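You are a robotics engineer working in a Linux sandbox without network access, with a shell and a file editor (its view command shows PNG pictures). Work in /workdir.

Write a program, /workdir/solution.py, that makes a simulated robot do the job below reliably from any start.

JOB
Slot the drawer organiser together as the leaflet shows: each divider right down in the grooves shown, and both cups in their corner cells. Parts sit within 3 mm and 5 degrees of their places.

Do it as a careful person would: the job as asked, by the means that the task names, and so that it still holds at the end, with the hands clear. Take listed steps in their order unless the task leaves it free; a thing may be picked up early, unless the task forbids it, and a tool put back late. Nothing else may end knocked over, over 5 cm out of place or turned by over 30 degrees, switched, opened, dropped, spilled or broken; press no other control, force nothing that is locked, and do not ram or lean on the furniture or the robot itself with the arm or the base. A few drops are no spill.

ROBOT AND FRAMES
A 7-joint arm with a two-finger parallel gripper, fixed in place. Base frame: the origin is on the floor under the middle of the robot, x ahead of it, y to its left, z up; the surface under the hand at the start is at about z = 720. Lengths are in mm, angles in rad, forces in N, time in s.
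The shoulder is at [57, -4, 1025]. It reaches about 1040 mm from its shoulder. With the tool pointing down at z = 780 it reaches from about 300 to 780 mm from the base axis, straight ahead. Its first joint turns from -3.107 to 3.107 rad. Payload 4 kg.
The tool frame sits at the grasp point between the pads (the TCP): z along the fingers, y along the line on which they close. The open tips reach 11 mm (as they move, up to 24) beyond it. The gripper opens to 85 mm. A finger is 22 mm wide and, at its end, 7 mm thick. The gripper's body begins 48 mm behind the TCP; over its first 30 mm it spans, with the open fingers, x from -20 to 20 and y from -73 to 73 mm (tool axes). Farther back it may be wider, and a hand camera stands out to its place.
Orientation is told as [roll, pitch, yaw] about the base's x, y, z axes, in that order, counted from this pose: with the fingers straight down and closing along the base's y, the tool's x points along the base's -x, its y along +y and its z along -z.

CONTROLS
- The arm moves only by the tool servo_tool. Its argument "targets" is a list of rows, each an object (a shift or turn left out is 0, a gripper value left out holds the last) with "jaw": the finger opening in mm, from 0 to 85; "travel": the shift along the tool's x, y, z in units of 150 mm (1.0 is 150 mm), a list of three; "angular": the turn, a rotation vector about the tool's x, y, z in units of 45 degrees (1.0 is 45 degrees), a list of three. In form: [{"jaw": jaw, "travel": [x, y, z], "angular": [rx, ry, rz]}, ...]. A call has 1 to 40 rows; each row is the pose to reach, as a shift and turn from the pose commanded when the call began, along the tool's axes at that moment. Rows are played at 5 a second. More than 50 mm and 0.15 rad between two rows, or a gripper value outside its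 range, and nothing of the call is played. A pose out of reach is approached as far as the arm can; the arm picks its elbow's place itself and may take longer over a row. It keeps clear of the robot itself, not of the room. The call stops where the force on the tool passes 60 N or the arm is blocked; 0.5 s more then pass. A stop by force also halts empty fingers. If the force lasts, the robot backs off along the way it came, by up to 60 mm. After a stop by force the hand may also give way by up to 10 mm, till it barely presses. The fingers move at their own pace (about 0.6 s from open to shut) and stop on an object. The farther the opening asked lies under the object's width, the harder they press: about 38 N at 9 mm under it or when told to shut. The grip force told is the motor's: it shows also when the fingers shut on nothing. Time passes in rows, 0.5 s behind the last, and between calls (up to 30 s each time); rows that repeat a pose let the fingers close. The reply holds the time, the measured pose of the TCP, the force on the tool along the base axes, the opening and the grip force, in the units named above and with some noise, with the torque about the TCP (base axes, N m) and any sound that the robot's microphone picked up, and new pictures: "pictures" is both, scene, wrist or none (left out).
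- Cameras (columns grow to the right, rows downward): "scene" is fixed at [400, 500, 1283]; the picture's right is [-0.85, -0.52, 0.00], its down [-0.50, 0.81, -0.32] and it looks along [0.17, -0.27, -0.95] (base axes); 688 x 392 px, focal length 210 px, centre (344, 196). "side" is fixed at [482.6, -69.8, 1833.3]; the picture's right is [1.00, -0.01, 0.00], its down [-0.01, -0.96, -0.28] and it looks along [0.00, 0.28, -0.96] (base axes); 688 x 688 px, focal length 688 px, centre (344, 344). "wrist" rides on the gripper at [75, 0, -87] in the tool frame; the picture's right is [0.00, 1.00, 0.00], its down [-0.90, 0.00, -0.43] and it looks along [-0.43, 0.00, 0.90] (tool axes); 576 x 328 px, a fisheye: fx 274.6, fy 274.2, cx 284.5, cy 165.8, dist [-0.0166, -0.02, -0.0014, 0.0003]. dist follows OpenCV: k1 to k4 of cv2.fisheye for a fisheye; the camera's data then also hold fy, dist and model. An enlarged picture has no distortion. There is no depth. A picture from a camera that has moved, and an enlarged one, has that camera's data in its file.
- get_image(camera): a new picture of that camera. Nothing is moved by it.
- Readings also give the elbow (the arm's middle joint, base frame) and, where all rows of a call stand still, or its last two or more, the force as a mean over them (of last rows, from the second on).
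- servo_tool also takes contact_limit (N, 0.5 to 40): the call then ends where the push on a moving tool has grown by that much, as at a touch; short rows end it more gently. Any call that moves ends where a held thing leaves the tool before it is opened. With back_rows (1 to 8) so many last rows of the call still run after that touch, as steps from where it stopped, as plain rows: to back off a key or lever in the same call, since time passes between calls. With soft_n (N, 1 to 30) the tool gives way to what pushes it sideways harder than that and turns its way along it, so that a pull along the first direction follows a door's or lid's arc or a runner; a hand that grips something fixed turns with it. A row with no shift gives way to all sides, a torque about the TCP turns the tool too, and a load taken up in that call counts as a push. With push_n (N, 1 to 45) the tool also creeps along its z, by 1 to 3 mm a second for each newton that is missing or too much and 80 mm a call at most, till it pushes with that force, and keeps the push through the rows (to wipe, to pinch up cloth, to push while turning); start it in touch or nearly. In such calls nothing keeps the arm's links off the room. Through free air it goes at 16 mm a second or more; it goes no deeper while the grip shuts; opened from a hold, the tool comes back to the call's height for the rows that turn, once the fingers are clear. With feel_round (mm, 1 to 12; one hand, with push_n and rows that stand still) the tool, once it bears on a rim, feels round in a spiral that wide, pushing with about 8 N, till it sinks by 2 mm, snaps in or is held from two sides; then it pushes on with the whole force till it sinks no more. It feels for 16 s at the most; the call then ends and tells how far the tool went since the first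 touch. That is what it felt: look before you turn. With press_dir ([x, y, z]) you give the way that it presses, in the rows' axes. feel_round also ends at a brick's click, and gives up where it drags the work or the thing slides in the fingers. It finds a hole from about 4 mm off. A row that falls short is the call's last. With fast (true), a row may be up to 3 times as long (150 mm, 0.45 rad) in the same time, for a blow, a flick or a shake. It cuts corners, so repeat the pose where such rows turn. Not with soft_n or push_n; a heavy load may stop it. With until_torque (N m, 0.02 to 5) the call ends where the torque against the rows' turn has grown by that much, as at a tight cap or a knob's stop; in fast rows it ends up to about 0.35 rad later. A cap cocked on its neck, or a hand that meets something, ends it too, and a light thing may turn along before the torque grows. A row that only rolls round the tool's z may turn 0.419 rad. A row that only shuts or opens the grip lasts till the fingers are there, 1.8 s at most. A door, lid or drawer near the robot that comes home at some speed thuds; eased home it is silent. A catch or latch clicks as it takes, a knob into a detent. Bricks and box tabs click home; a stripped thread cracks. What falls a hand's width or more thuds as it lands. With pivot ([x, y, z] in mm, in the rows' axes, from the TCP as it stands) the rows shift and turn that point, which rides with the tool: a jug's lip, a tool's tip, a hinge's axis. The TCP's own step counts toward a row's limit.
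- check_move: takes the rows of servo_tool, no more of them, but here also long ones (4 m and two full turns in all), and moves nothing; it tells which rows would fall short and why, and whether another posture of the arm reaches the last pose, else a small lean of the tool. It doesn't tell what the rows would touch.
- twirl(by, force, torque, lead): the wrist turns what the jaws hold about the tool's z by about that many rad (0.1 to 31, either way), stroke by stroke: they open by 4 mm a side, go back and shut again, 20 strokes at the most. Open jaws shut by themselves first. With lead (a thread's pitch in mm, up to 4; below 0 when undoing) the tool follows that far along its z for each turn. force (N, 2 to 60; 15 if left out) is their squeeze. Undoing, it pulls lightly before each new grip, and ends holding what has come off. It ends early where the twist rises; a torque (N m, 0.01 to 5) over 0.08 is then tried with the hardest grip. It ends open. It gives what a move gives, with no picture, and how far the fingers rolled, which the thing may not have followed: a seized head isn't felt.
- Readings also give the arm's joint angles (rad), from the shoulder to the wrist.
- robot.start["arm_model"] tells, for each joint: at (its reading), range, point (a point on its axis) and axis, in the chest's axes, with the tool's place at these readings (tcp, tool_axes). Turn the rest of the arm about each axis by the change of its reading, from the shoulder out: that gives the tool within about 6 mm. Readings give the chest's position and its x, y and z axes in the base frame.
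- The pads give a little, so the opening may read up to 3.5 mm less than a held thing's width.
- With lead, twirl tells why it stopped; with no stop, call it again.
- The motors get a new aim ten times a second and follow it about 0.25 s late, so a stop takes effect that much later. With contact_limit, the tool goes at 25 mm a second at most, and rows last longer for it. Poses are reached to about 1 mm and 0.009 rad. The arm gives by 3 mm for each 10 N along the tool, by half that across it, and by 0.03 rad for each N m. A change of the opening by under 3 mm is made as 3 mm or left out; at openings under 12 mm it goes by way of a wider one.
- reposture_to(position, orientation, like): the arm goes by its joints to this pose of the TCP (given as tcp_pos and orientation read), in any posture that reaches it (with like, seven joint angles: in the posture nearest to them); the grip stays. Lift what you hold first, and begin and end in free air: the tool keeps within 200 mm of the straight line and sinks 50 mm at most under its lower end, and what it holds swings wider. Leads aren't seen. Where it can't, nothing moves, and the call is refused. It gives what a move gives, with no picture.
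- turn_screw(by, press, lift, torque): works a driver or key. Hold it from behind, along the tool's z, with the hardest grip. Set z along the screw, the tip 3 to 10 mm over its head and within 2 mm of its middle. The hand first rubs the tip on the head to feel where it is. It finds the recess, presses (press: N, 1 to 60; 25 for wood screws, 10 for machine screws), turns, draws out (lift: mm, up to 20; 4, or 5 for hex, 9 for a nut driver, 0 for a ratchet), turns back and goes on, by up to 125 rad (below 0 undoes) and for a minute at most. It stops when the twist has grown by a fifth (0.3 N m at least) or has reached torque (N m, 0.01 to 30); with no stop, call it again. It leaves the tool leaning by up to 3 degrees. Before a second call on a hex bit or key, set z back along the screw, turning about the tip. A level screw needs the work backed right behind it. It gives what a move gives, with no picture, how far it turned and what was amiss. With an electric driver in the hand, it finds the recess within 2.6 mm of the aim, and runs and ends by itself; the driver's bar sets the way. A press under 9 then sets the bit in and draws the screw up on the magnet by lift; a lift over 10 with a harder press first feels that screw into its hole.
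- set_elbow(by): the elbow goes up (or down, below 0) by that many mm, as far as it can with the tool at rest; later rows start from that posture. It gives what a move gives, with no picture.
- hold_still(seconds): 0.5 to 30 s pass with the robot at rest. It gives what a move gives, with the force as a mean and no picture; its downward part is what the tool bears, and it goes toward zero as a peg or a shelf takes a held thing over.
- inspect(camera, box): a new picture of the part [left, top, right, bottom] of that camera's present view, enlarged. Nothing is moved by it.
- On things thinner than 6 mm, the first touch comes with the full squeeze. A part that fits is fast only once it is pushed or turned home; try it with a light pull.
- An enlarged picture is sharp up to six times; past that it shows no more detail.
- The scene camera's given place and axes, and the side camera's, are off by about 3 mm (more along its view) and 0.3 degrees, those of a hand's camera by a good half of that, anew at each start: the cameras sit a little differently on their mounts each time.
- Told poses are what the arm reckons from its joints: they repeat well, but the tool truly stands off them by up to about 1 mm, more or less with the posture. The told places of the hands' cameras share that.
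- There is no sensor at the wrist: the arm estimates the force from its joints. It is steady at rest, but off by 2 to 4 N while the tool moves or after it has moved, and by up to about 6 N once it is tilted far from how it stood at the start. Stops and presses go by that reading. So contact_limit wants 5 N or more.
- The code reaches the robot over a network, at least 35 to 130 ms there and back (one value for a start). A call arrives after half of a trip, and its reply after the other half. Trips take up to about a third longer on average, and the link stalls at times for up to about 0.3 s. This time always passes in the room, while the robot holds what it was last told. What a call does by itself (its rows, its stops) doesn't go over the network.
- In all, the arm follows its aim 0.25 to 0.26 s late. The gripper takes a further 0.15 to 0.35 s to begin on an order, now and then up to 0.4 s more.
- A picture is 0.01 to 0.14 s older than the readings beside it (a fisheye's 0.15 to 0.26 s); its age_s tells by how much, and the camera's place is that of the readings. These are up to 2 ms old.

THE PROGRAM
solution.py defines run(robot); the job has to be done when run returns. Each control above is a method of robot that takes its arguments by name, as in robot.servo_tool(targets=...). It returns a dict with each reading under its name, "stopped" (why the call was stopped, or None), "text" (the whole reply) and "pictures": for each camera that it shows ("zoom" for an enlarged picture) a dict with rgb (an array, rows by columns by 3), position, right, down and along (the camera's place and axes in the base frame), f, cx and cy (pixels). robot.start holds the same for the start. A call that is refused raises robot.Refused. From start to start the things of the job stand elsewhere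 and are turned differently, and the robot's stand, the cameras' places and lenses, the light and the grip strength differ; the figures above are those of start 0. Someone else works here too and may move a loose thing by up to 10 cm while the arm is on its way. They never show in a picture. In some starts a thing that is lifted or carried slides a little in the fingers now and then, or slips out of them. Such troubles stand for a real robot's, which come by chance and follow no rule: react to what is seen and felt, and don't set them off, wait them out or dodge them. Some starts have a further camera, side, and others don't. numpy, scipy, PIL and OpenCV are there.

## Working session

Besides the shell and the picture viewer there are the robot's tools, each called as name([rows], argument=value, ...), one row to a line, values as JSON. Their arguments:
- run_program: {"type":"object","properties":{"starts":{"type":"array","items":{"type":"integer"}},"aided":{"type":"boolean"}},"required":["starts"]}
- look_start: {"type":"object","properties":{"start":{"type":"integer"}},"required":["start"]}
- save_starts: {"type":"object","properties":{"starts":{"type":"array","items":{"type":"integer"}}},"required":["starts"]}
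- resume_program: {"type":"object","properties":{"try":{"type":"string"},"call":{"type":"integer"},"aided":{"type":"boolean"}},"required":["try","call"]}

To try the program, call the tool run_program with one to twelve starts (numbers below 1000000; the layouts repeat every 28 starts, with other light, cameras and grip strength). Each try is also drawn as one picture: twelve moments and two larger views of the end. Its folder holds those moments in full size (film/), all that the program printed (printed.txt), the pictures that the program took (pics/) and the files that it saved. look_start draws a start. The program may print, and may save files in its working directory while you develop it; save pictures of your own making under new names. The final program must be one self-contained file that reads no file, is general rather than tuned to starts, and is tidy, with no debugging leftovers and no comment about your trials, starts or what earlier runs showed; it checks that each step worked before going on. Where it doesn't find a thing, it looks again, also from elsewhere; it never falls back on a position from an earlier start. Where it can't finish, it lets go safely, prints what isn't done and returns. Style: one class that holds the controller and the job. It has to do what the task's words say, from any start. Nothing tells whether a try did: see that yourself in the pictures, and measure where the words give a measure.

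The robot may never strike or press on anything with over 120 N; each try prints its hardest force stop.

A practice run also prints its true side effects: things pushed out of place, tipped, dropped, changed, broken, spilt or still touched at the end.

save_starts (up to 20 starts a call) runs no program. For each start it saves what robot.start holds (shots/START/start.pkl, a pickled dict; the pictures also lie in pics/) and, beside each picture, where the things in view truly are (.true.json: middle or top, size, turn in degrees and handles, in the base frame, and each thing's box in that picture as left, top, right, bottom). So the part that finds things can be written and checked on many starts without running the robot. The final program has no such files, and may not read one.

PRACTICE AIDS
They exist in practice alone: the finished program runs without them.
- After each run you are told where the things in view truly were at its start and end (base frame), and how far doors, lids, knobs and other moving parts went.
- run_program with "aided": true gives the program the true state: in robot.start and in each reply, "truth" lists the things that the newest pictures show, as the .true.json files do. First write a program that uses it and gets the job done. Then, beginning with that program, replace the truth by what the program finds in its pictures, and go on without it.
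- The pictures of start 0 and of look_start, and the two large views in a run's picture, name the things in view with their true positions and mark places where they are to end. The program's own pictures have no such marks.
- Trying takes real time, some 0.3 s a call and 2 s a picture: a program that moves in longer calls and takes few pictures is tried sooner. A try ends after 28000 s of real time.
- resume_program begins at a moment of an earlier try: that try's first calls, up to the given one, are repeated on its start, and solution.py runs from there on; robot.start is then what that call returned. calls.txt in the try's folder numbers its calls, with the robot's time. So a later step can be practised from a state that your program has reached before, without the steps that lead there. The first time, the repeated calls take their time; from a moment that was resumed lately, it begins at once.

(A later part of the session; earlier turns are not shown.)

run_program(starts=[146,147,155,157,158,164,166,173,174,175,176,177], aided=true)

```text
start 146: the program ran to its end; ended at 559 s after 280 calls; force stops 0; side effects: none; picture: runs/023_start146/film.png
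truly, at the start (base frame, mm): long divider middle [474.0, 135.0, 752.0], turned -45.0 degrees; cross divider middle [408.0, 391.0, 752.0], turned -45.0 degrees; square cup middle [355.0, 554.0, 759.0], turned 26.0 degrees; long divider middle [664.0, 325.0, 752.0], turned -45.0 degrees; cross divider middle [730.0, 69.0, 752.0], turned -45.0 degrees; square cup middle [933.0, -4.0, 752.0], turned 126.0 degrees; short divider middle [414.0, 470.0, 752.0], turned -45.0 degrees; short divider middle [332.0, 389.0, 752.0], turned -45.0 degrees; short divider middle [810.0, 74.0, 752.0], turned -45.0 degrees; short divider middle [728.0, -7.0, 752.0], turned -45.0 degrees; short divider middle [767.0, -46.0, 752.0], turned -45.0 degrees; bamboo drawer tray middle [569.0, 230.0, 754.0], turned -45.0 degrees; organiser kit board middle [569.0, 230.0, 732.0], turned -45.0 degrees
truly, at the end (base frame, mm): long divider middle [547.0, 207.0, 757.0], turned -45.0 degrees; cross divider middle [649.0, 151.0, 757.0], turned -45.0 degrees; square cup middle [718.0, 176.0, 764.0], turned 135.0 degrees; long divider middle [594.0, 254.0, 757.0], turned -45.0 degrees; cross divider middle [605.0, 195.0, 757.0], turned -45.0 degrees; square cup middle [625.0, 83.0, 764.0], turned -135.0 degrees; short divider middle [536.0, 358.0, 757.0], turned -45.0 degrees; short divider middle [574.0, 319.0, 757.0], turned -45.0 degrees; short divider middle [613.0, 281.0, 757.0], turned -45.0 degrees; short divider middle [528.0, 273.0, 757.0], turned -45.0 degrees; short divider middle [442.0, 265.0, 757.0], turned -45.0 degrees; bamboo drawer tray middle [570.0, 230.0, 754.0], turned -45.0 degrees; organiser kit board middle [569.0, 230.0, 732.0], turned -45.0 degrees; organiser leaflet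 middle [764.0, 475.0, 853.0], turned -36.0 degrees
truly, parts that move: vice handle turns from 0 (shut) to 4900 (open) degrees: 0 at the start, 0 to 0 on the way, 0 at the end; vice jaw slides from -2 (shut) to 55 (open) mm: -2 at the start, -2 to -2 on the way, -2 at the end
SLID 67 cup 1.00 -0.0
setdown cup (-291 -118 -18 up -0.00 -0.00 1.00) call 238
FORGET cup (-291 -118 -18 up -0.00 -0.00 1.00) view 68 call 241
NOPICK ('cup', 143.1, -66) 68
seek cup v71 (-300 -117 -18 up -0.00 0.00 1.00) q 0.91 8s
seek cup v74 (-300 -117 -18 up 0.00 -0.00 1.00) q 0.87 13s
placed 11 views 81 real 549

start 147: the program ran to its end; ended at 703 s after 344 calls; force stops 0; side effects: none; picture: runs/023_start147/film.png
truly, at the start (base frame, mm): long divider middle [404.0, 276.0, 752.0], turned -45.0 degrees; cross divider middle [337.0, 532.0, 752.0], turned -45.0 degrees; square cup middle [265.0, 683.0, 759.0], turned 98.0 degrees; long divider middle [593.0, 466.0, 752.0], turned -45.0 degrees; cross divider middle [660.0, 210.0, 752.0], turned -45.0 degrees; square cup middle [879.0, 161.0, 753.0], turned 151.0 degrees; short divider middle [343.0, 612.0, 752.0], turned -45.0 degrees; short divider middle [262.0, 530.0, 752.0], turned -45.0 degrees; short divider middle [739.0, 216.0, 752.0], turned -45.0 degrees; short divider middle [658.0, 134.0, 752.0], turned -45.0 degrees; short divider middle [697.0, 95.0, 752.0], turned -45.0 degrees
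truly, at the end (base frame, mm): long divider middle [477.0, 348.0, 757.0], turned -45.0 degrees; cross divider middle [579.0, 293.0, 757.0], turned -45.0 degrees; square cup middle [648.0, 319.0, 764.0], turned 45.0 degrees; long divider middle [523.0, 395.0, 757.0], turned -45.0 degrees; cross divider middle [535.0, 337.0, 757.0], turned -45.0 degrees; square cup middle [555.0, 225.0, 764.0], turned -45.0 degrees; short divider middle [465.0, 500.0, 757.0], turned -45.0 degrees; short divider middle [504.0, 461.0, 757.0], turned -45.0 degrees; short divider middle [543.0, 422.0, 757.0], turned -45.0 degrees; short divider middle [458.0, 415.0, 757.0], turned -45.0 degrees; short divider middle [372.0, 407.0, 757.0], turned -45.0 degrees; bamboo drawer tray middle [500.0, 371.0, 754.0], turned -45.0 degrees; organiser kit board middle [499.0, 371.0, 732.0], turned -45.0 degrees; organiser leaflet middle [705.0, 574.0, 853.0], turned -36.0 degrees
truly, parts that move: vice handle turns from 0 (shut) to 4900 (open) degrees: 0 at the start, 0 to 0 on the way, 0 at the end; vice jaw slides from -2 (shut) to 55 (open) mm: -2 at the start, -2 to -2 on the way, -2 at the end
NOINSERT ('short', -5, 66.2) view 48 call 157
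SLID 53 short 0.31 5.4
NOINSERT ('short', -5, 66.2) view 53 call 172
setdown cup (-236 -119 -18 up 0.00 0.00 1.00) call 275
STOP 284 stopped in row 5: the held thing left the tool; the commanded pose is now the measured one
NOINSERT ('cup', 143.1, -66) view 80 call 284
seek cup v83 (-236 -122 -18 up -0.00 0.00 1.00) q 0.88 7s
seek cup v86 (-236 -122 -18 up 0.00 0.00 1.00) q 0.88 13s
NOPICK ('cup', 143.1, -66) 87
seek cup v90 (-326 -105 -18 up -0.00 0.00 1.00) q 0.83 7s
seek cup v93 (-326 -105 -18 up -0.00 0.00 1.00) q 0.80 24s
placed 11 views 100 real 608

start 155: the program ran to its end; ended at 601 s after 339 calls; force stops 0; side effects: none; picture: runs/023_start155/film.png
truly, at the start (base frame, mm): long divider middle [475.0, 206.0, 752.0], turned -45.0 degrees; cross divider middle [408.0, 462.0, 752.0], turned -45.0 degrees; square cup middle [353.0, 607.0, 759.0], turned -132.0 degrees; long divider middle [664.0, 395.0, 752.0], turned -45.0 degrees; cross divider middle [730.0, 139.0, 752.0], turned -45.0 degrees; square cup middle [934.0, 78.0, 754.0], turned 173.0 degrees; short divider middle [414.0, 541.0, 752.0], turned -45.0 degrees; short divider middle [332.0, 460.0, 752.0], turned -45.0 degrees; short divider middle [810.0, 145.0, 752.0], turned -45.0 degrees; short divider middle [728.0, 63.0, 752.0], turned -45.0 degrees; short divider middle [767.0, 25.0, 752.0], turned -45.0 degrees; bamboo drawer tray middle [569.0, 300.0, 754.0], turned -45.0 degrees; organiser kit board middle [569.0, 300.0, 732.0], turned -45.0 degrees
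truly, at the end (base frame, mm): long divider middle [547.0, 278.0, 757.0], turned -45.0 degrees; cross divider middle [650.0, 222.0, 757.0], turned -45.0 degrees; square cup middle [717.0, 247.0, 764.0], turned -45.0 degrees; long divider middle [594.0, 325.0, 757.0], turned -45.0 degrees; cross divider middle [606.0, 266.0, 757.0], turned -45.0 degrees; square cup middle [625.0, 154.0, 764.0], turned -45.0 degrees; short divider middle [535.0, 429.0, 757.0], turned -45.0 degrees; short divider middle [574.0, 391.0, 757.0], turned -45.0 degrees; short divider middle [528.0, 344.0, 757.0], turned -45.0 degrees; short divider middle [613.0, 352.0, 757.0], turned -45.0 degrees; short divider middle [442.0, 336.0, 757.0], turned -45.0 degrees; bamboo drawer tray middle [570.0, 301.0, 754.0], turned -45.0 degrees; organiser kit board middle [570.0, 301.0, 732.0], turned -45.0 degrees; organiser leaflet middle [837.0, 482.0, 853.0], turned -60.0 degrees
truly, parts that move: vice handle turns from 0 (shut) to 4900 (open) degrees: 0 at the start, 0 to 0 on the way, 0 at the end; vice jaw slides from -2 (shut) to 55 (open) mm: -2 at the start, -2 to -2 on the way, -2 at the end
SLID 10 long 0.53 2.0
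NOINSERT ('long', 0, -33) view 10 call 25
NOINSERT ('short', -115, 66.2) view 41 call 132
SLID 52 short 0.80 2.2
NOINSERT ('short', -60, 66.2) view 52 call 168
NOINSERT ('short', -60, 66.2) view 59 call 189
setdown cup (-275 -120 -18 up -0.00 0.00 1.00) call 312
placed 11 views 98 real 541

start 157: the program ran to its end; ended at 561 s after 285 calls; force stops 0; side effects: none; picture: runs/023_start157/film.png
truly, at the start (base frame, mm): long divider middle [404.0, 276.0, 752.0], turned -45.0 degrees; cross divider middle [337.0, 532.0, 752.0], turned -45.0 degrees; square cup middle [287.0, 749.0, 753.0], turned -55.0 degrees; long divider middle [593.0, 466.0, 752.0], turned -45.0 degrees; cross divider middle [660.0, 210.0, 752.0], turned -45.0 degrees; square cup middle [803.0, 168.0, 759.0], turned -133.0 degrees; short divider middle [343.0, 612.0, 752.0], turned -45.0 degrees; short divider middle [262.0, 530.0, 752.0], turned -45.0 degrees; short divider middle [739.0, 216.0, 752.0], turned -45.0 degrees; short divider middle [658.0, 134.0, 752.0], turned -45.0 degrees; short divider middle [697.0, 95.0, 752.0], turned -45.0 degrees
truly, at the end (base frame, mm): long divider middle [476.0, 349.0, 757.0], turned -45.0 degrees; cross divider middle [579.0, 293.0, 757.0], turned -45.0 degrees; square cup middle [555.0, 225.0, 764.0], turned -135.0 degrees; long divider middle [523.0, 395.0, 757.0], turned -45.0 degrees; cross divider middle [535.0, 337.0, 757.0], turned -45.0 degrees; square cup middle [648.0, 317.0, 764.0], turned -135.0 degrees; short divider middle [465.0, 500.0, 757.0], turned -45.0 degrees; short divider middle [504.0, 461.0, 757.0], turned -45.0 degrees; short divider middle [543.0, 422.0, 757.0], turned -45.0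 degrees; short divider middle [457.0, 415.0, 757.0], turned -45.0 degrees; short divider middle [372.0, 407.0, 757.0], turned -45.0 degrees; bamboo drawer tray middle [500.0, 371.0, 754.0], turned -45.0 degrees; organiser kit board middle [499.0, 371.0, 732.0], turned -45.0 degrees; organiser leaflet middle [724.0, 537.0, 853.0], turned -48.0 degrees
truly, parts that move: vice handle turns from 0 (shut) to 4900 (open) degrees: 0 at the start, 0 to 0 on the way, 0 at the end; vice jaw slides from -2 (shut) to 55 (open) mm: -2 at the start, -2 to -2 on the way, -2 at the end
STOP 107 stopped in row 5: the held thing left the tool; the commanded pose is now the measured one
seek short v35 (-253 69 -25 up 0.00 0.00 -1.00) q 0.87 3s
seek short v38 (-253 69 -25 up 0.00 0.00 -1.00) q 0.81 5s
setdown cup (218 -118 -18 up 0.00 -0.00 1.00) call 258
placed 11 views 81 real 499

start 158: the program ran to its end; ended at 502 s after 266 calls; force stops 0; side effects: none; picture: runs/023_start158/film.png
truly, at the start (base frame, mm): long divider middle [475.0, 206.0, 752.0], turned -45.0 degrees; cross divider middle [408.0, 462.0, 752.0], turned -45.0 degrees; square cup middle [364.0, 604.0, 759.0], turned 80.0 degrees; long divider middle [664.0, 395.0, 752.0], turned -45.0 degrees; cross divider middle [730.0, 139.0, 752.0], turned -45.0 degrees; square cup middle [856.0, 99.0, 759.0], turned -45.0 degrees; short divider middle [414.0, 541.0, 752.0], turned -45.0 degrees; short divider middle [332.0, 460.0, 752.0], turned -45.0 degrees; short divider middle [810.0, 145.0, 752.0], turned -45.0 degrees; short divider middle [728.0, 63.0, 752.0], turned -45.0 degrees; short divider middle [767.0, 25.0, 752.0], turned -45.0 degrees; bamboo drawer tray middle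 [569.0, 300.0, 754.0], turned -45.0 degrees; organiser kit board middle [569.0, 300.0, 732.0], turned -45.0 degrees
truly, at the end (base frame, mm): long divider middle [547.0, 278.0, 757.0], turned -45.0 degrees; cross divider middle [650.0, 222.0, 757.0], turned -45.0 degrees; square cup middle [717.0, 247.0, 764.0], turned 135.0 degrees; long divider middle [593.0, 325.0, 757.0], turned -45.0 degrees; cross divider middle [605.0, 266.0, 757.0], turned -45.0 degrees; square cup middle [625.0, 154.0, 764.0], turned -45.0 degrees; short divider middle [535.0, 429.0, 757.0], turned -45.0 degrees; short divider middle [574.0, 391.0, 757.0], turned -45.0 degrees; short divider middle [527.0, 344.0, 757.0], turned -45.0 degrees; short divider middle [613.0, 352.0, 757.0], turned -45.0 degrees; short divider middle [442.0, 336.0, 757.0], turned -45.0 degrees; bamboo drawer tray middle [570.0, 301.0, 754.0], turned -45.0 degrees; organiser kit board middle [569.0, 301.0, 732.0], turned -45.0 degrees; organiser leaflet middle [761.0, 585.0, 853.0], turned -37.0 degrees
truly, parts that move: vice handle turns from 0 (shut) to 4900 (open) degrees: 0 at the start, 0 to 0 on the way, 0 at the end; vice jaw slides from -2 (shut) to 55 (open) mm: -2 at the start, -2 to -2 on the way, -2 at the end
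SLID 67 cup 1.00 0.0
setdown cup (-308 -116 -18 up 0.00 0.00 1.00) call 238
placed 11 views 74 real 458

start 164: the program ran to its end; ended at 477 s after 249 calls; force stops 0; side effects: none; picture: runs/023_start164/film.png
truly, at the start (base frame, mm): long divider middle [333.0, 206.0, 752.0], turned -45.0 degrees; cross divider middle [267.0, 462.0, 752.0], turned -45.0 degrees; square cup middle [261.0, 616.0, 759.0], turned -148.0 degrees; long divider middle [523.0, 395.0, 752.0], turned -45.0 degrees; cross divider middle [589.0, 139.0, 752.0], turned -45.0 degrees; square cup middle [748.0, 82.0, 759.0], turned -49.0 degrees; short divider middle [272.0, 541.0, 752.0], turned -45.0 degrees; short divider middle [191.0, 460.0, 752.0], turned -45.0 degrees; short divider middle [668.0, 145.0, 752.0], turned -45.0 degrees; short divider middle [587.0, 64.0, 752.0], turned -45.0 degrees; short divider middle [626.0, 25.0, 752.0], turned -45.0 degrees
truly, at the end (base frame, mm): long divider middle [406.0, 278.0, 757.0], turned -45.0 degrees; cross divider middle [508.0, 222.0, 757.0], turned -45.0 degrees; square cup middle [484.0, 154.0, 764.0], turned -135.0 degrees; long divider middle [452.0, 325.0, 757.0], turned -45.0 degrees; cross divider middle [465.0, 266.0, 757.0], turned -45.0 degrees; square cup middle [577.0, 247.0, 764.0], turned -45.0 degrees; short divider middle [394.0, 429.0, 757.0], turned -45.0 degrees; short divider middle [433.0, 390.0, 757.0], turned -45.0 degrees; short divider middle [472.0, 351.0, 757.0], turned -45.0 degrees; short divider middle [387.0, 344.0, 757.0], turned -45.0 degrees; short divider middle [301.0, 336.0, 757.0], turned -45.0 degrees; bamboo drawer tray middle [429.0, 301.0, 754.0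], turned -45.0 degrees; organiser kit board middle [428.0, 301.0, 732.0], turned -45.0 degrees; organiser leaflet middle [721.0, 450.0, 853.0], turned -30.0 degrees
truly, parts that move: vice handle turns from 0 (shut) to 4900 (open) degrees: 0 at the start, 0 to 0 on the way, 0 at the end; vice jaw slides from -2 (shut) to 55 (open) mm: -2 at the start, -2 to -2 on the way, -2 at the end
placed 11 views 72 real 433

start 166: the program ran to its end; ended at 586 s after 287 calls; force stops 0; side effects: none; picture: runs/023_start166/film.png
truly, at the start (base frame, mm): long divider middle [368.0, 241.0, 752.0], turned -45.0 degrees; cross divider middle [302.0, 497.0, 752.0], turned -45.0 degrees; square cup middle [284.0, 679.0, 759.0], turned 132.0 degrees; long divider middle [558.0, 431.0, 752.0], turned -45.0 degrees; cross divider middle [624.0, 175.0, 752.0], turned -45.0 degrees; square cup middle [802.0, 95.0, 755.0], turned 82.0 degrees; short divider middle [308.0, 576.0, 752.0], turned -45.0 degrees; short divider middle [226.0, 495.0, 752.0], turned -45.0 degrees; short divider middle [704.0, 180.0, 752.0], turned -45.0 degrees; short divider middle [622.0, 99.0, 752.0], turned -45.0 degrees; short divider middle [661.0, 60.0, 752.0], turned -45.0 degrees; bamboo drawer tray middle [463.0, 336.0, 754.0], turned -45.0 degrees; organiser kit board middle [463.0, 336.0, 732.0], turned -45.0 degrees
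truly, at the end (base frame, mm): long divider middle [441.0, 313.0, 757.0], turned -45.0 degrees; cross divider middle [543.0, 258.0, 757.0], turned -45.0 degrees; square cup middle [614.0, 283.0, 764.0], turned 135.0 degrees; long divider middle [488.0, 360.0, 757.0], turned -45.0 degrees; cross divider middle [500.0, 301.0, 757.0], turned -45.0 degrees; square cup middle [520.0, 189.0, 764.0], turned 135.0 degrees; short divider middle [430.0, 464.0, 757.0], turned -45.0 degrees; short divider middle [469.0, 425.0, 757.0], turned -45.0 degrees; short divider middle [507.0, 386.0, 757.0], turned -45.0 degrees; short divider middle [422.0, 379.0, 757.0], turned -45.0 degrees; short divider middle [336.0, 370.0, 757.0], turned -45.0 degrees; bamboo drawer tray middle [464.0, 336.0, 754.0], turned -45.0 degrees; organiser kit board middle [463.0, 336.0, 732.0], turned -45.0 degrees; organiser leaflet middle [681.0, 582.0, 853.0], turned -48.0 degrees
truly, parts that move: vice handle turns from 0 (shut) to 4900 (open) degrees: 0 at the start, 0 to 0 on the way, 0 at the end; vice jaw slides from -2 (shut) to 55 (open) mm: -2 at the start, -2 to -2 on the way, -2 at the end
STOP 43 stopped in row 5: the held thing left the tool; the commanded pose is now the measured one
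seek long v17 (-0 134 -25 up 0.00 0.00 1.00) q 0.75 102s
seek long v20 (-0 134 -25 up 0.00 0.00 1.00) q 0.77 17s
setdown cup (-305 -107 -18 up 0.00 -0.00 1.00) call 259
placed 11 views 81 real 583

start 173: the program ran to its end; ended at 557 s after 305 calls; force stops 0; side effects: none; picture: runs/023_start173/film.png
truly, at the start (base frame, mm): long divider middle [404.0, 276.0, 752.0], turned -45.0 degrees; cross divider middle [337.0, 532.0, 752.0], turned -45.0 degrees; square cup middle [313.0, 672.0, 759.0], turned -51.0 degrees; long divider middle [593.0, 466.0, 752.0], turned -45.0 degrees; cross divider middle [660.0, 210.0, 752.0], turned -45.0 degrees; square cup middle [818.0, 152.0, 759.0], turned -72.0 degrees; short divider middle [343.0, 612.0, 752.0], turned -45.0 degrees; short divider middle [262.0, 530.0, 752.0], turned -45.0 degrees; short divider middle [739.0, 216.0, 752.0], turned -45.0 degrees; short divider middle [658.0, 134.0, 752.0], turned -45.0 degrees; short divider middle [697.0, 95.0, 752.0], turned -45.0 degrees
truly, at the end (base frame, mm): long divider middle [477.0, 348.0, 757.0], turned -45.0 degrees; cross divider middle [580.0, 293.0, 757.0], turned -45.0 degrees; square cup middle [555.0, 224.0, 764.0], turned -45.0 degrees; long divider middle [523.0, 395.0, 757.0], turned -45.0 degrees; cross divider middle [535.0, 337.0, 757.0], turned -45.0 degrees; square cup middle [648.0, 317.0, 764.0], turned -45.0 degrees; short divider middle [465.0, 500.0, 757.0], turned -45.0 degrees; short divider middle [504.0, 461.0, 757.0], turned -45.0 degrees; short divider middle [543.0, 422.0, 757.0], turned -45.0 degrees; short divider middle [458.0, 415.0, 757.0], turned -45.0 degrees; short divider middle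 [372.0, 407.0, 757.0], turned -45.0 degrees; bamboo drawer tray middle [500.0, 371.0, 754.0], turned -45.0 degrees; organiser kit board middle [499.0, 371.0, 732.0], turned -45.0 degrees; organiser leaflet middle [658.0, 596.0, 853.0], turned -43.0 degrees
truly, parts that move: vice handle turns from 0 (shut) to 4900 (open) degrees: 0 at the start, 0 to 0 on the way, 0 at the end; vice jaw slides from -2 (shut) to 55 (open) mm: -2 at the start, -2 to -2 on the way, -2 at the end
NOINSERT ('long', 0, -33) view 12 call 38
NOINSERT ('cross', 50.2, 0) view 31 call 107
placed 11 views 86 real 518

start 174: the program ran to its end; ended at 506 s after 265 calls; force stops 0; side effects: none; picture: runs/023_start174/film.png
truly, at the start (base frame, mm): long divider middle [474.0, 135.0, 752.0], turned -45.0 degrees; cross divider middle [408.0, 391.0, 752.0], turned -45.0 degrees; square cup middle [355.0, 554.0, 759.0], turned 26.0 degrees; long divider middle [664.0, 325.0, 752.0], turned -45.0 degrees; cross divider middle [730.0, 69.0, 752.0], turned -45.0 degrees; square cup middle [933.0, -4.0, 752.0], turned 126.0 degrees; short divider middle [414.0, 470.0, 752.0], turned -45.0 degrees; short divider middle [332.0, 389.0, 752.0], turned -45.0 degrees; short divider middle [810.0, 74.0, 752.0], turned -45.0 degrees; short divider middle [728.0, -7.0, 752.0], turned -45.0 degrees; short divider middle [767.0, -46.0, 752.0], turned -45.0 degrees
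truly, at the end (base frame, mm): long divider middle [547.0, 207.0, 757.0], turned -45.0 degrees; cross divider middle [650.0, 151.0, 757.0], turned -45.0 degrees; square cup middle [718.0, 176.0, 764.0], turned 135.0 degrees; long divider middle [594.0, 254.0, 757.0], turned -45.0 degrees; cross divider middle [606.0, 195.0, 757.0], turned -45.0 degrees; square cup middle [627.0, 83.0, 764.0], turned -135.0 degrees; short divider middle [536.0, 358.0, 757.0], turned -45.0 degrees; short divider middle [575.0, 319.0, 757.0], turned -45.0 degrees; short divider middle [614.0, 280.0, 757.0], turned -45.0 degrees; short divider middle [528.0, 273.0, 757.0], turned -45.0 degrees; short divider middle [443.0, 265.0, 757.0], turned -45.0 degrees; bamboo drawer tray middle [570.0, 230.0, 754.0], turned -45.0 degrees; organiser kit board middle [570.0, 230.0, 732.0], turned -45.0 degrees; organiser leaflet middle [764.0, 475.0, 853.0], turned -36.0 degrees
truly, parts that move: vice handle turns from 0 (shut) to 4900 (open) degrees: 0 at the start, 0 to 0 on the way, 0 at the end; vice jaw slides from -2 (shut) to 55 (open) mm: -2 at the start, -2 to -2 on the way, -2 at the end
SLID 67 cup 1.00 -0.0
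setdown cup (-264 -120 -18 up -0.00 -0.00 1.00) call 238
placed 11 views 74 real 505

start 175: the program ran to its end; ended at 516 s after 267 calls; force stops 0; side effects: none; picture: runs/023_start175/film.png
truly, at the start (base frame, mm): long divider middle [404.0, 276.0, 752.0], turned -45.0 degrees; cross divider middle [337.0, 532.0, 752.0], turned -45.0 degrees; square cup middle [265.0, 683.0, 759.0], turned 98.0 degrees; long divider middle [593.0, 466.0, 752.0], turned -45.0 degrees; cross divider middle [660.0, 210.0, 752.0], turned -45.0 degrees; square cup middle [879.0, 161.0, 753.0], turned 151.0 degrees; short divider middle [343.0, 612.0, 752.0], turned -45.0 degrees; short divider middle [262.0, 530.0, 752.0], turned -45.0 degrees; short divider middle [739.0, 216.0, 752.0], turned -45.0 degrees; short divider middle [658.0, 134.0, 752.0], turned -45.0 degrees; short divider middle [697.0, 95.0, 752.0], turned -45.0 degrees
truly, at the end (base frame, mm): long divider middle [476.0, 348.0, 757.0], turned -45.0 degrees; cross divider middle [579.0, 293.0, 757.0], turned -45.0 degrees; square cup middle [648.0, 318.0, 764.0], turned 45.0 degrees; long divider middle [523.0, 395.0, 757.0], turned -45.0 degrees; cross divider middle [534.0, 336.0, 757.0], turned -45.0 degrees; square cup middle [555.0, 225.0, 764.0], turned -45.0 degrees; short divider middle [465.0, 500.0, 757.0], turned -45.0 degrees; short divider middle [504.0, 461.0, 757.0], turned -45.0 degrees; short divider middle [543.0, 422.0, 757.0], turned -45.0 degrees; short divider middle [457.0, 414.0, 757.0], turned -45.0 degrees; short divider middle [372.0, 407.0, 757.0], turned -45.0 degrees; bamboo drawer tray middle [499.0, 371.0, 754.0], turned -45.0 degrees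; organiser kit board middle [499.0, 371.0, 732.0], turned -45.0 degrees; organiser leaflet middle [705.0, 574.0, 853.0], turned -36.0 degrees
truly, parts that move: vice handle turns from 0 (shut) to 4900 (open) degrees: 0 at the start, 0 to 0 on the way, 0 at the end
setdown cup (-275 -120 -18 up 0.00 0.00 1.00) call 240
placed 11 views 74 real 471

start 176: the program ran to its end; ended at 503 s after 265 calls; force stops 0; side effects: none; picture: runs/023_start176/film.png
truly, at the start (base frame, mm): long divider middle [404.0, 206.0, 752.0], turned -45.0 degrees; cross divider middle [337.0, 462.0, 752.0], turned -45.0 degrees; square cup middle [327.0, 626.0, 759.0], turned -36.0 degrees; long divider middle [593.0, 395.0, 752.0], turned -45.0 degrees; cross divider middle [660.0, 139.0, 752.0], turned -45.0 degrees; square cup middle [840.0, 92.0, 759.0], turned -141.0 degrees; short divider middle [343.0, 541.0, 752.0], turned -45.0 degrees; short divider middle [262.0, 460.0, 752.0], turned -45.0 degrees; short divider middle [739.0, 145.0, 752.0], turned -45.0 degrees; short divider middle [658.0, 63.0, 752.0], turned -45.0 degrees; short divider middle [697.0, 25.0, 752.0], turned -45.0 degrees; bamboo drawer tray middle [499.0, 300.0, 754.0], turned -45.0 degrees; organiser kit board middle [499.0, 300.0, 732.0], turned -45.0 degrees
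truly, at the end (base frame, mm): long divider middle [476.0, 277.0, 757.0], turned -45.0 degrees; cross divider middle [579.0, 222.0, 757.0], turned -45.0 degrees; square cup middle [649.0, 247.0, 764.0], turned -45.0 degrees; long divider middle [523.0, 324.0, 757.0], turned -45.0 degrees; cross divider middle [535.0, 265.0, 757.0], turned -45.0 degrees; square cup middle [555.0, 154.0, 764.0], turned -45.0 degrees; short divider middle [465.0, 429.0, 757.0], turned -45.0 degrees; short divider middle [504.0, 390.0, 757.0], turned -45.0 degrees; short divider middle [543.0, 351.0, 757.0], turned -45.0 degrees; short divider middle [458.0, 344.0, 757.0], turned -45.0 degrees; short divider middle [372.0, 335.0, 757.0], turned -45.0 degrees; bamboo drawer tray middle [500.0, 301.0, 754.0], turned -45.0 degrees; organiser kit board middle [499.0, 301.0, 732.0], turned -45.0 degrees; organiser leaflet middle [773.0, 508.0, 853.0], turned -41.0 degrees
truly, parts that move: vice handle turns from 0 (shut) to 4900 (open) degrees: 0 at the start, 0 to 0 on the way, 0 at the end; vice jaw slides from -2 (shut) to 55 (open) mm: -2 at the start, -2 to -2 on the way, -2 at the end
setdown cup (-236 -119 -18 up 0.00 0.00 1.00) call 238
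placed 11 views 74 real 459

start 177: the program ran to its end; ended at 609 s after 303 calls; force stops 0; side effects: none; picture: runs/023_start177/film.png
truly, at the start (base frame, mm): long divider middle [368.0, 170.0, 752.0], turned -45.0 degrees; cross divider middle [302.0, 426.0, 752.0], turned -45.0 degrees; square cup middle [224.0, 608.0, 754.0], turned -6.0 degrees; long divider middle [587.0, 379.0, 740.0], turned 138.0 degrees; cross divider middle [624.0, 104.0, 752.0], turned -45.0 degrees; square cup middle [779.0, 66.0, 759.0], turned 168.0 degrees; short divider middle [308.0, 506.0, 752.0], turned -45.0 degrees; short divider middle [226.0, 424.0, 752.0], turned -45.0 degrees; short divider middle [704.0, 110.0, 752.0], turned -45.0 degrees; short divider middle [622.0, 28.0, 752.0], turned -45.0 degrees; short divider middle [661.0, -11.0, 752.0], turned -45.0 degrees; bamboo drawer tray middle [463.0, 265.0, 754.0], turned -45.0 degrees
truly, at the end (base frame, mm): long divider middle [440.0, 243.0, 757.0], turned -45.0 degrees; cross divider middle [542.0, 188.0, 757.0], turned -45.0 degrees; square cup middle [519.0, 119.0, 764.0], turned -45.0 degrees; long divider middle [487.0, 290.0, 757.0], turned -45.0 degrees; cross divider middle [499.0, 232.0, 757.0], turned -45.0 degrees; square cup middle [612.0, 213.0, 764.0], turned -135.0 degrees; short divider middle [429.0, 395.0, 757.0], turned -45.0 degrees; short divider middle [468.0, 356.0, 757.0], turned -45.0 degrees; short divider middle [507.0, 317.0, 757.0], turned -45.0 degrees; short divider middle [421.0, 309.0, 757.0], turned -45.0 degrees; short divider middle [335.0, 301.0, 757.0], turned -45.0 degrees; bamboo drawer tray middle [463.0, 266.0, 754.0], turned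 -45.0 degrees; organiser kit board middle [463.0, 265.0, 732.0], turned -45.0 degrees; organiser leaflet middle [755.0, 460.0, 853.0], turned -49.0 degrees
truly, parts that move: vice handle turns from 0 (shut) to 4900 (open) degrees: 0 at the start, 0 to 0 on the way, 0 at the end; vice jaw slides from -2 (shut) to 55 (open) mm: -2 at the start, -2 to -2 on the way, -2 at the end
SLID 34 short 0.39 3.1
NOINSERT ('short', -115, 66.2) view 34 call 110
STOP 165 stopped in row 7: the held thing left the tool; the commanded pose is now the measured one
seek short v52 (224 18 -15 up 1.00 0.00 0.00) q 0.86 21s
seek short v55 (224 19 -15 up 1.00 -0.00 0.00) q 0.89 9s
setdown short (-237 -128 -25 up -0.00 0.00 1.00) call 193
placed 11 views 86 real 544
```

```bash
cd /workdir && ls && ls dev && wc -l dev/main.py && ls runs | tail -30
```

```text
__pycache__
dev
lay.py
lay.txt
pics
runs
shots
solution.py
start0
v
b1.py
b2.py
base.py
cands0.pkl
cands1.pkl
cases.pkl
col.py
d1.py
d2.py
d3.py
d4.py
d5.py
e5.py
e6.py
e7.py
e8.py
e9.py
ed.py
ex1.py
ex2.py
ex3.py
ex4.py
geo.py
hand.py
hooks.py
l1.py
main.py
main_v1.py
main_v2.py
main_v3.py
main_v4.py
main_v5.py
main_v6.py
mk.sh
o1.py
off.py
probe.py
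profiles.pkl
s1.py
s2.py
s3.py
s4.py
s5.py
s6.py
s7.py
s8.py
sheet.py
show.py
t1.py
t10.py
t11.py
t12.py
t13.py
t2.py
t3.py
t4.py
t5.py
t6.py
t7.py
t8.py
t9.py
vis.py
z1.py
z10.py
z11.py
z12.py
z13.py
z14.py
z15.py
z2.py
z3.py
z4.py
z5.py
z6.py
z7.py
z8.py
z9.py
1414 dev/main.py
018_start164
018_start165
018_start166
018_start167
019_start168
020_start168
021_start163
021_start164
021_start165
021_start169
021_start170
021_start171
022_start164
022_start170
022_start171
022_start172
022_start173
022_start174
023_start146
023_start147
023_start155
023_start157
023_start158
023_start164
023_start166
023_start173
023_start174
023_start175
023_start176
023_start177
```

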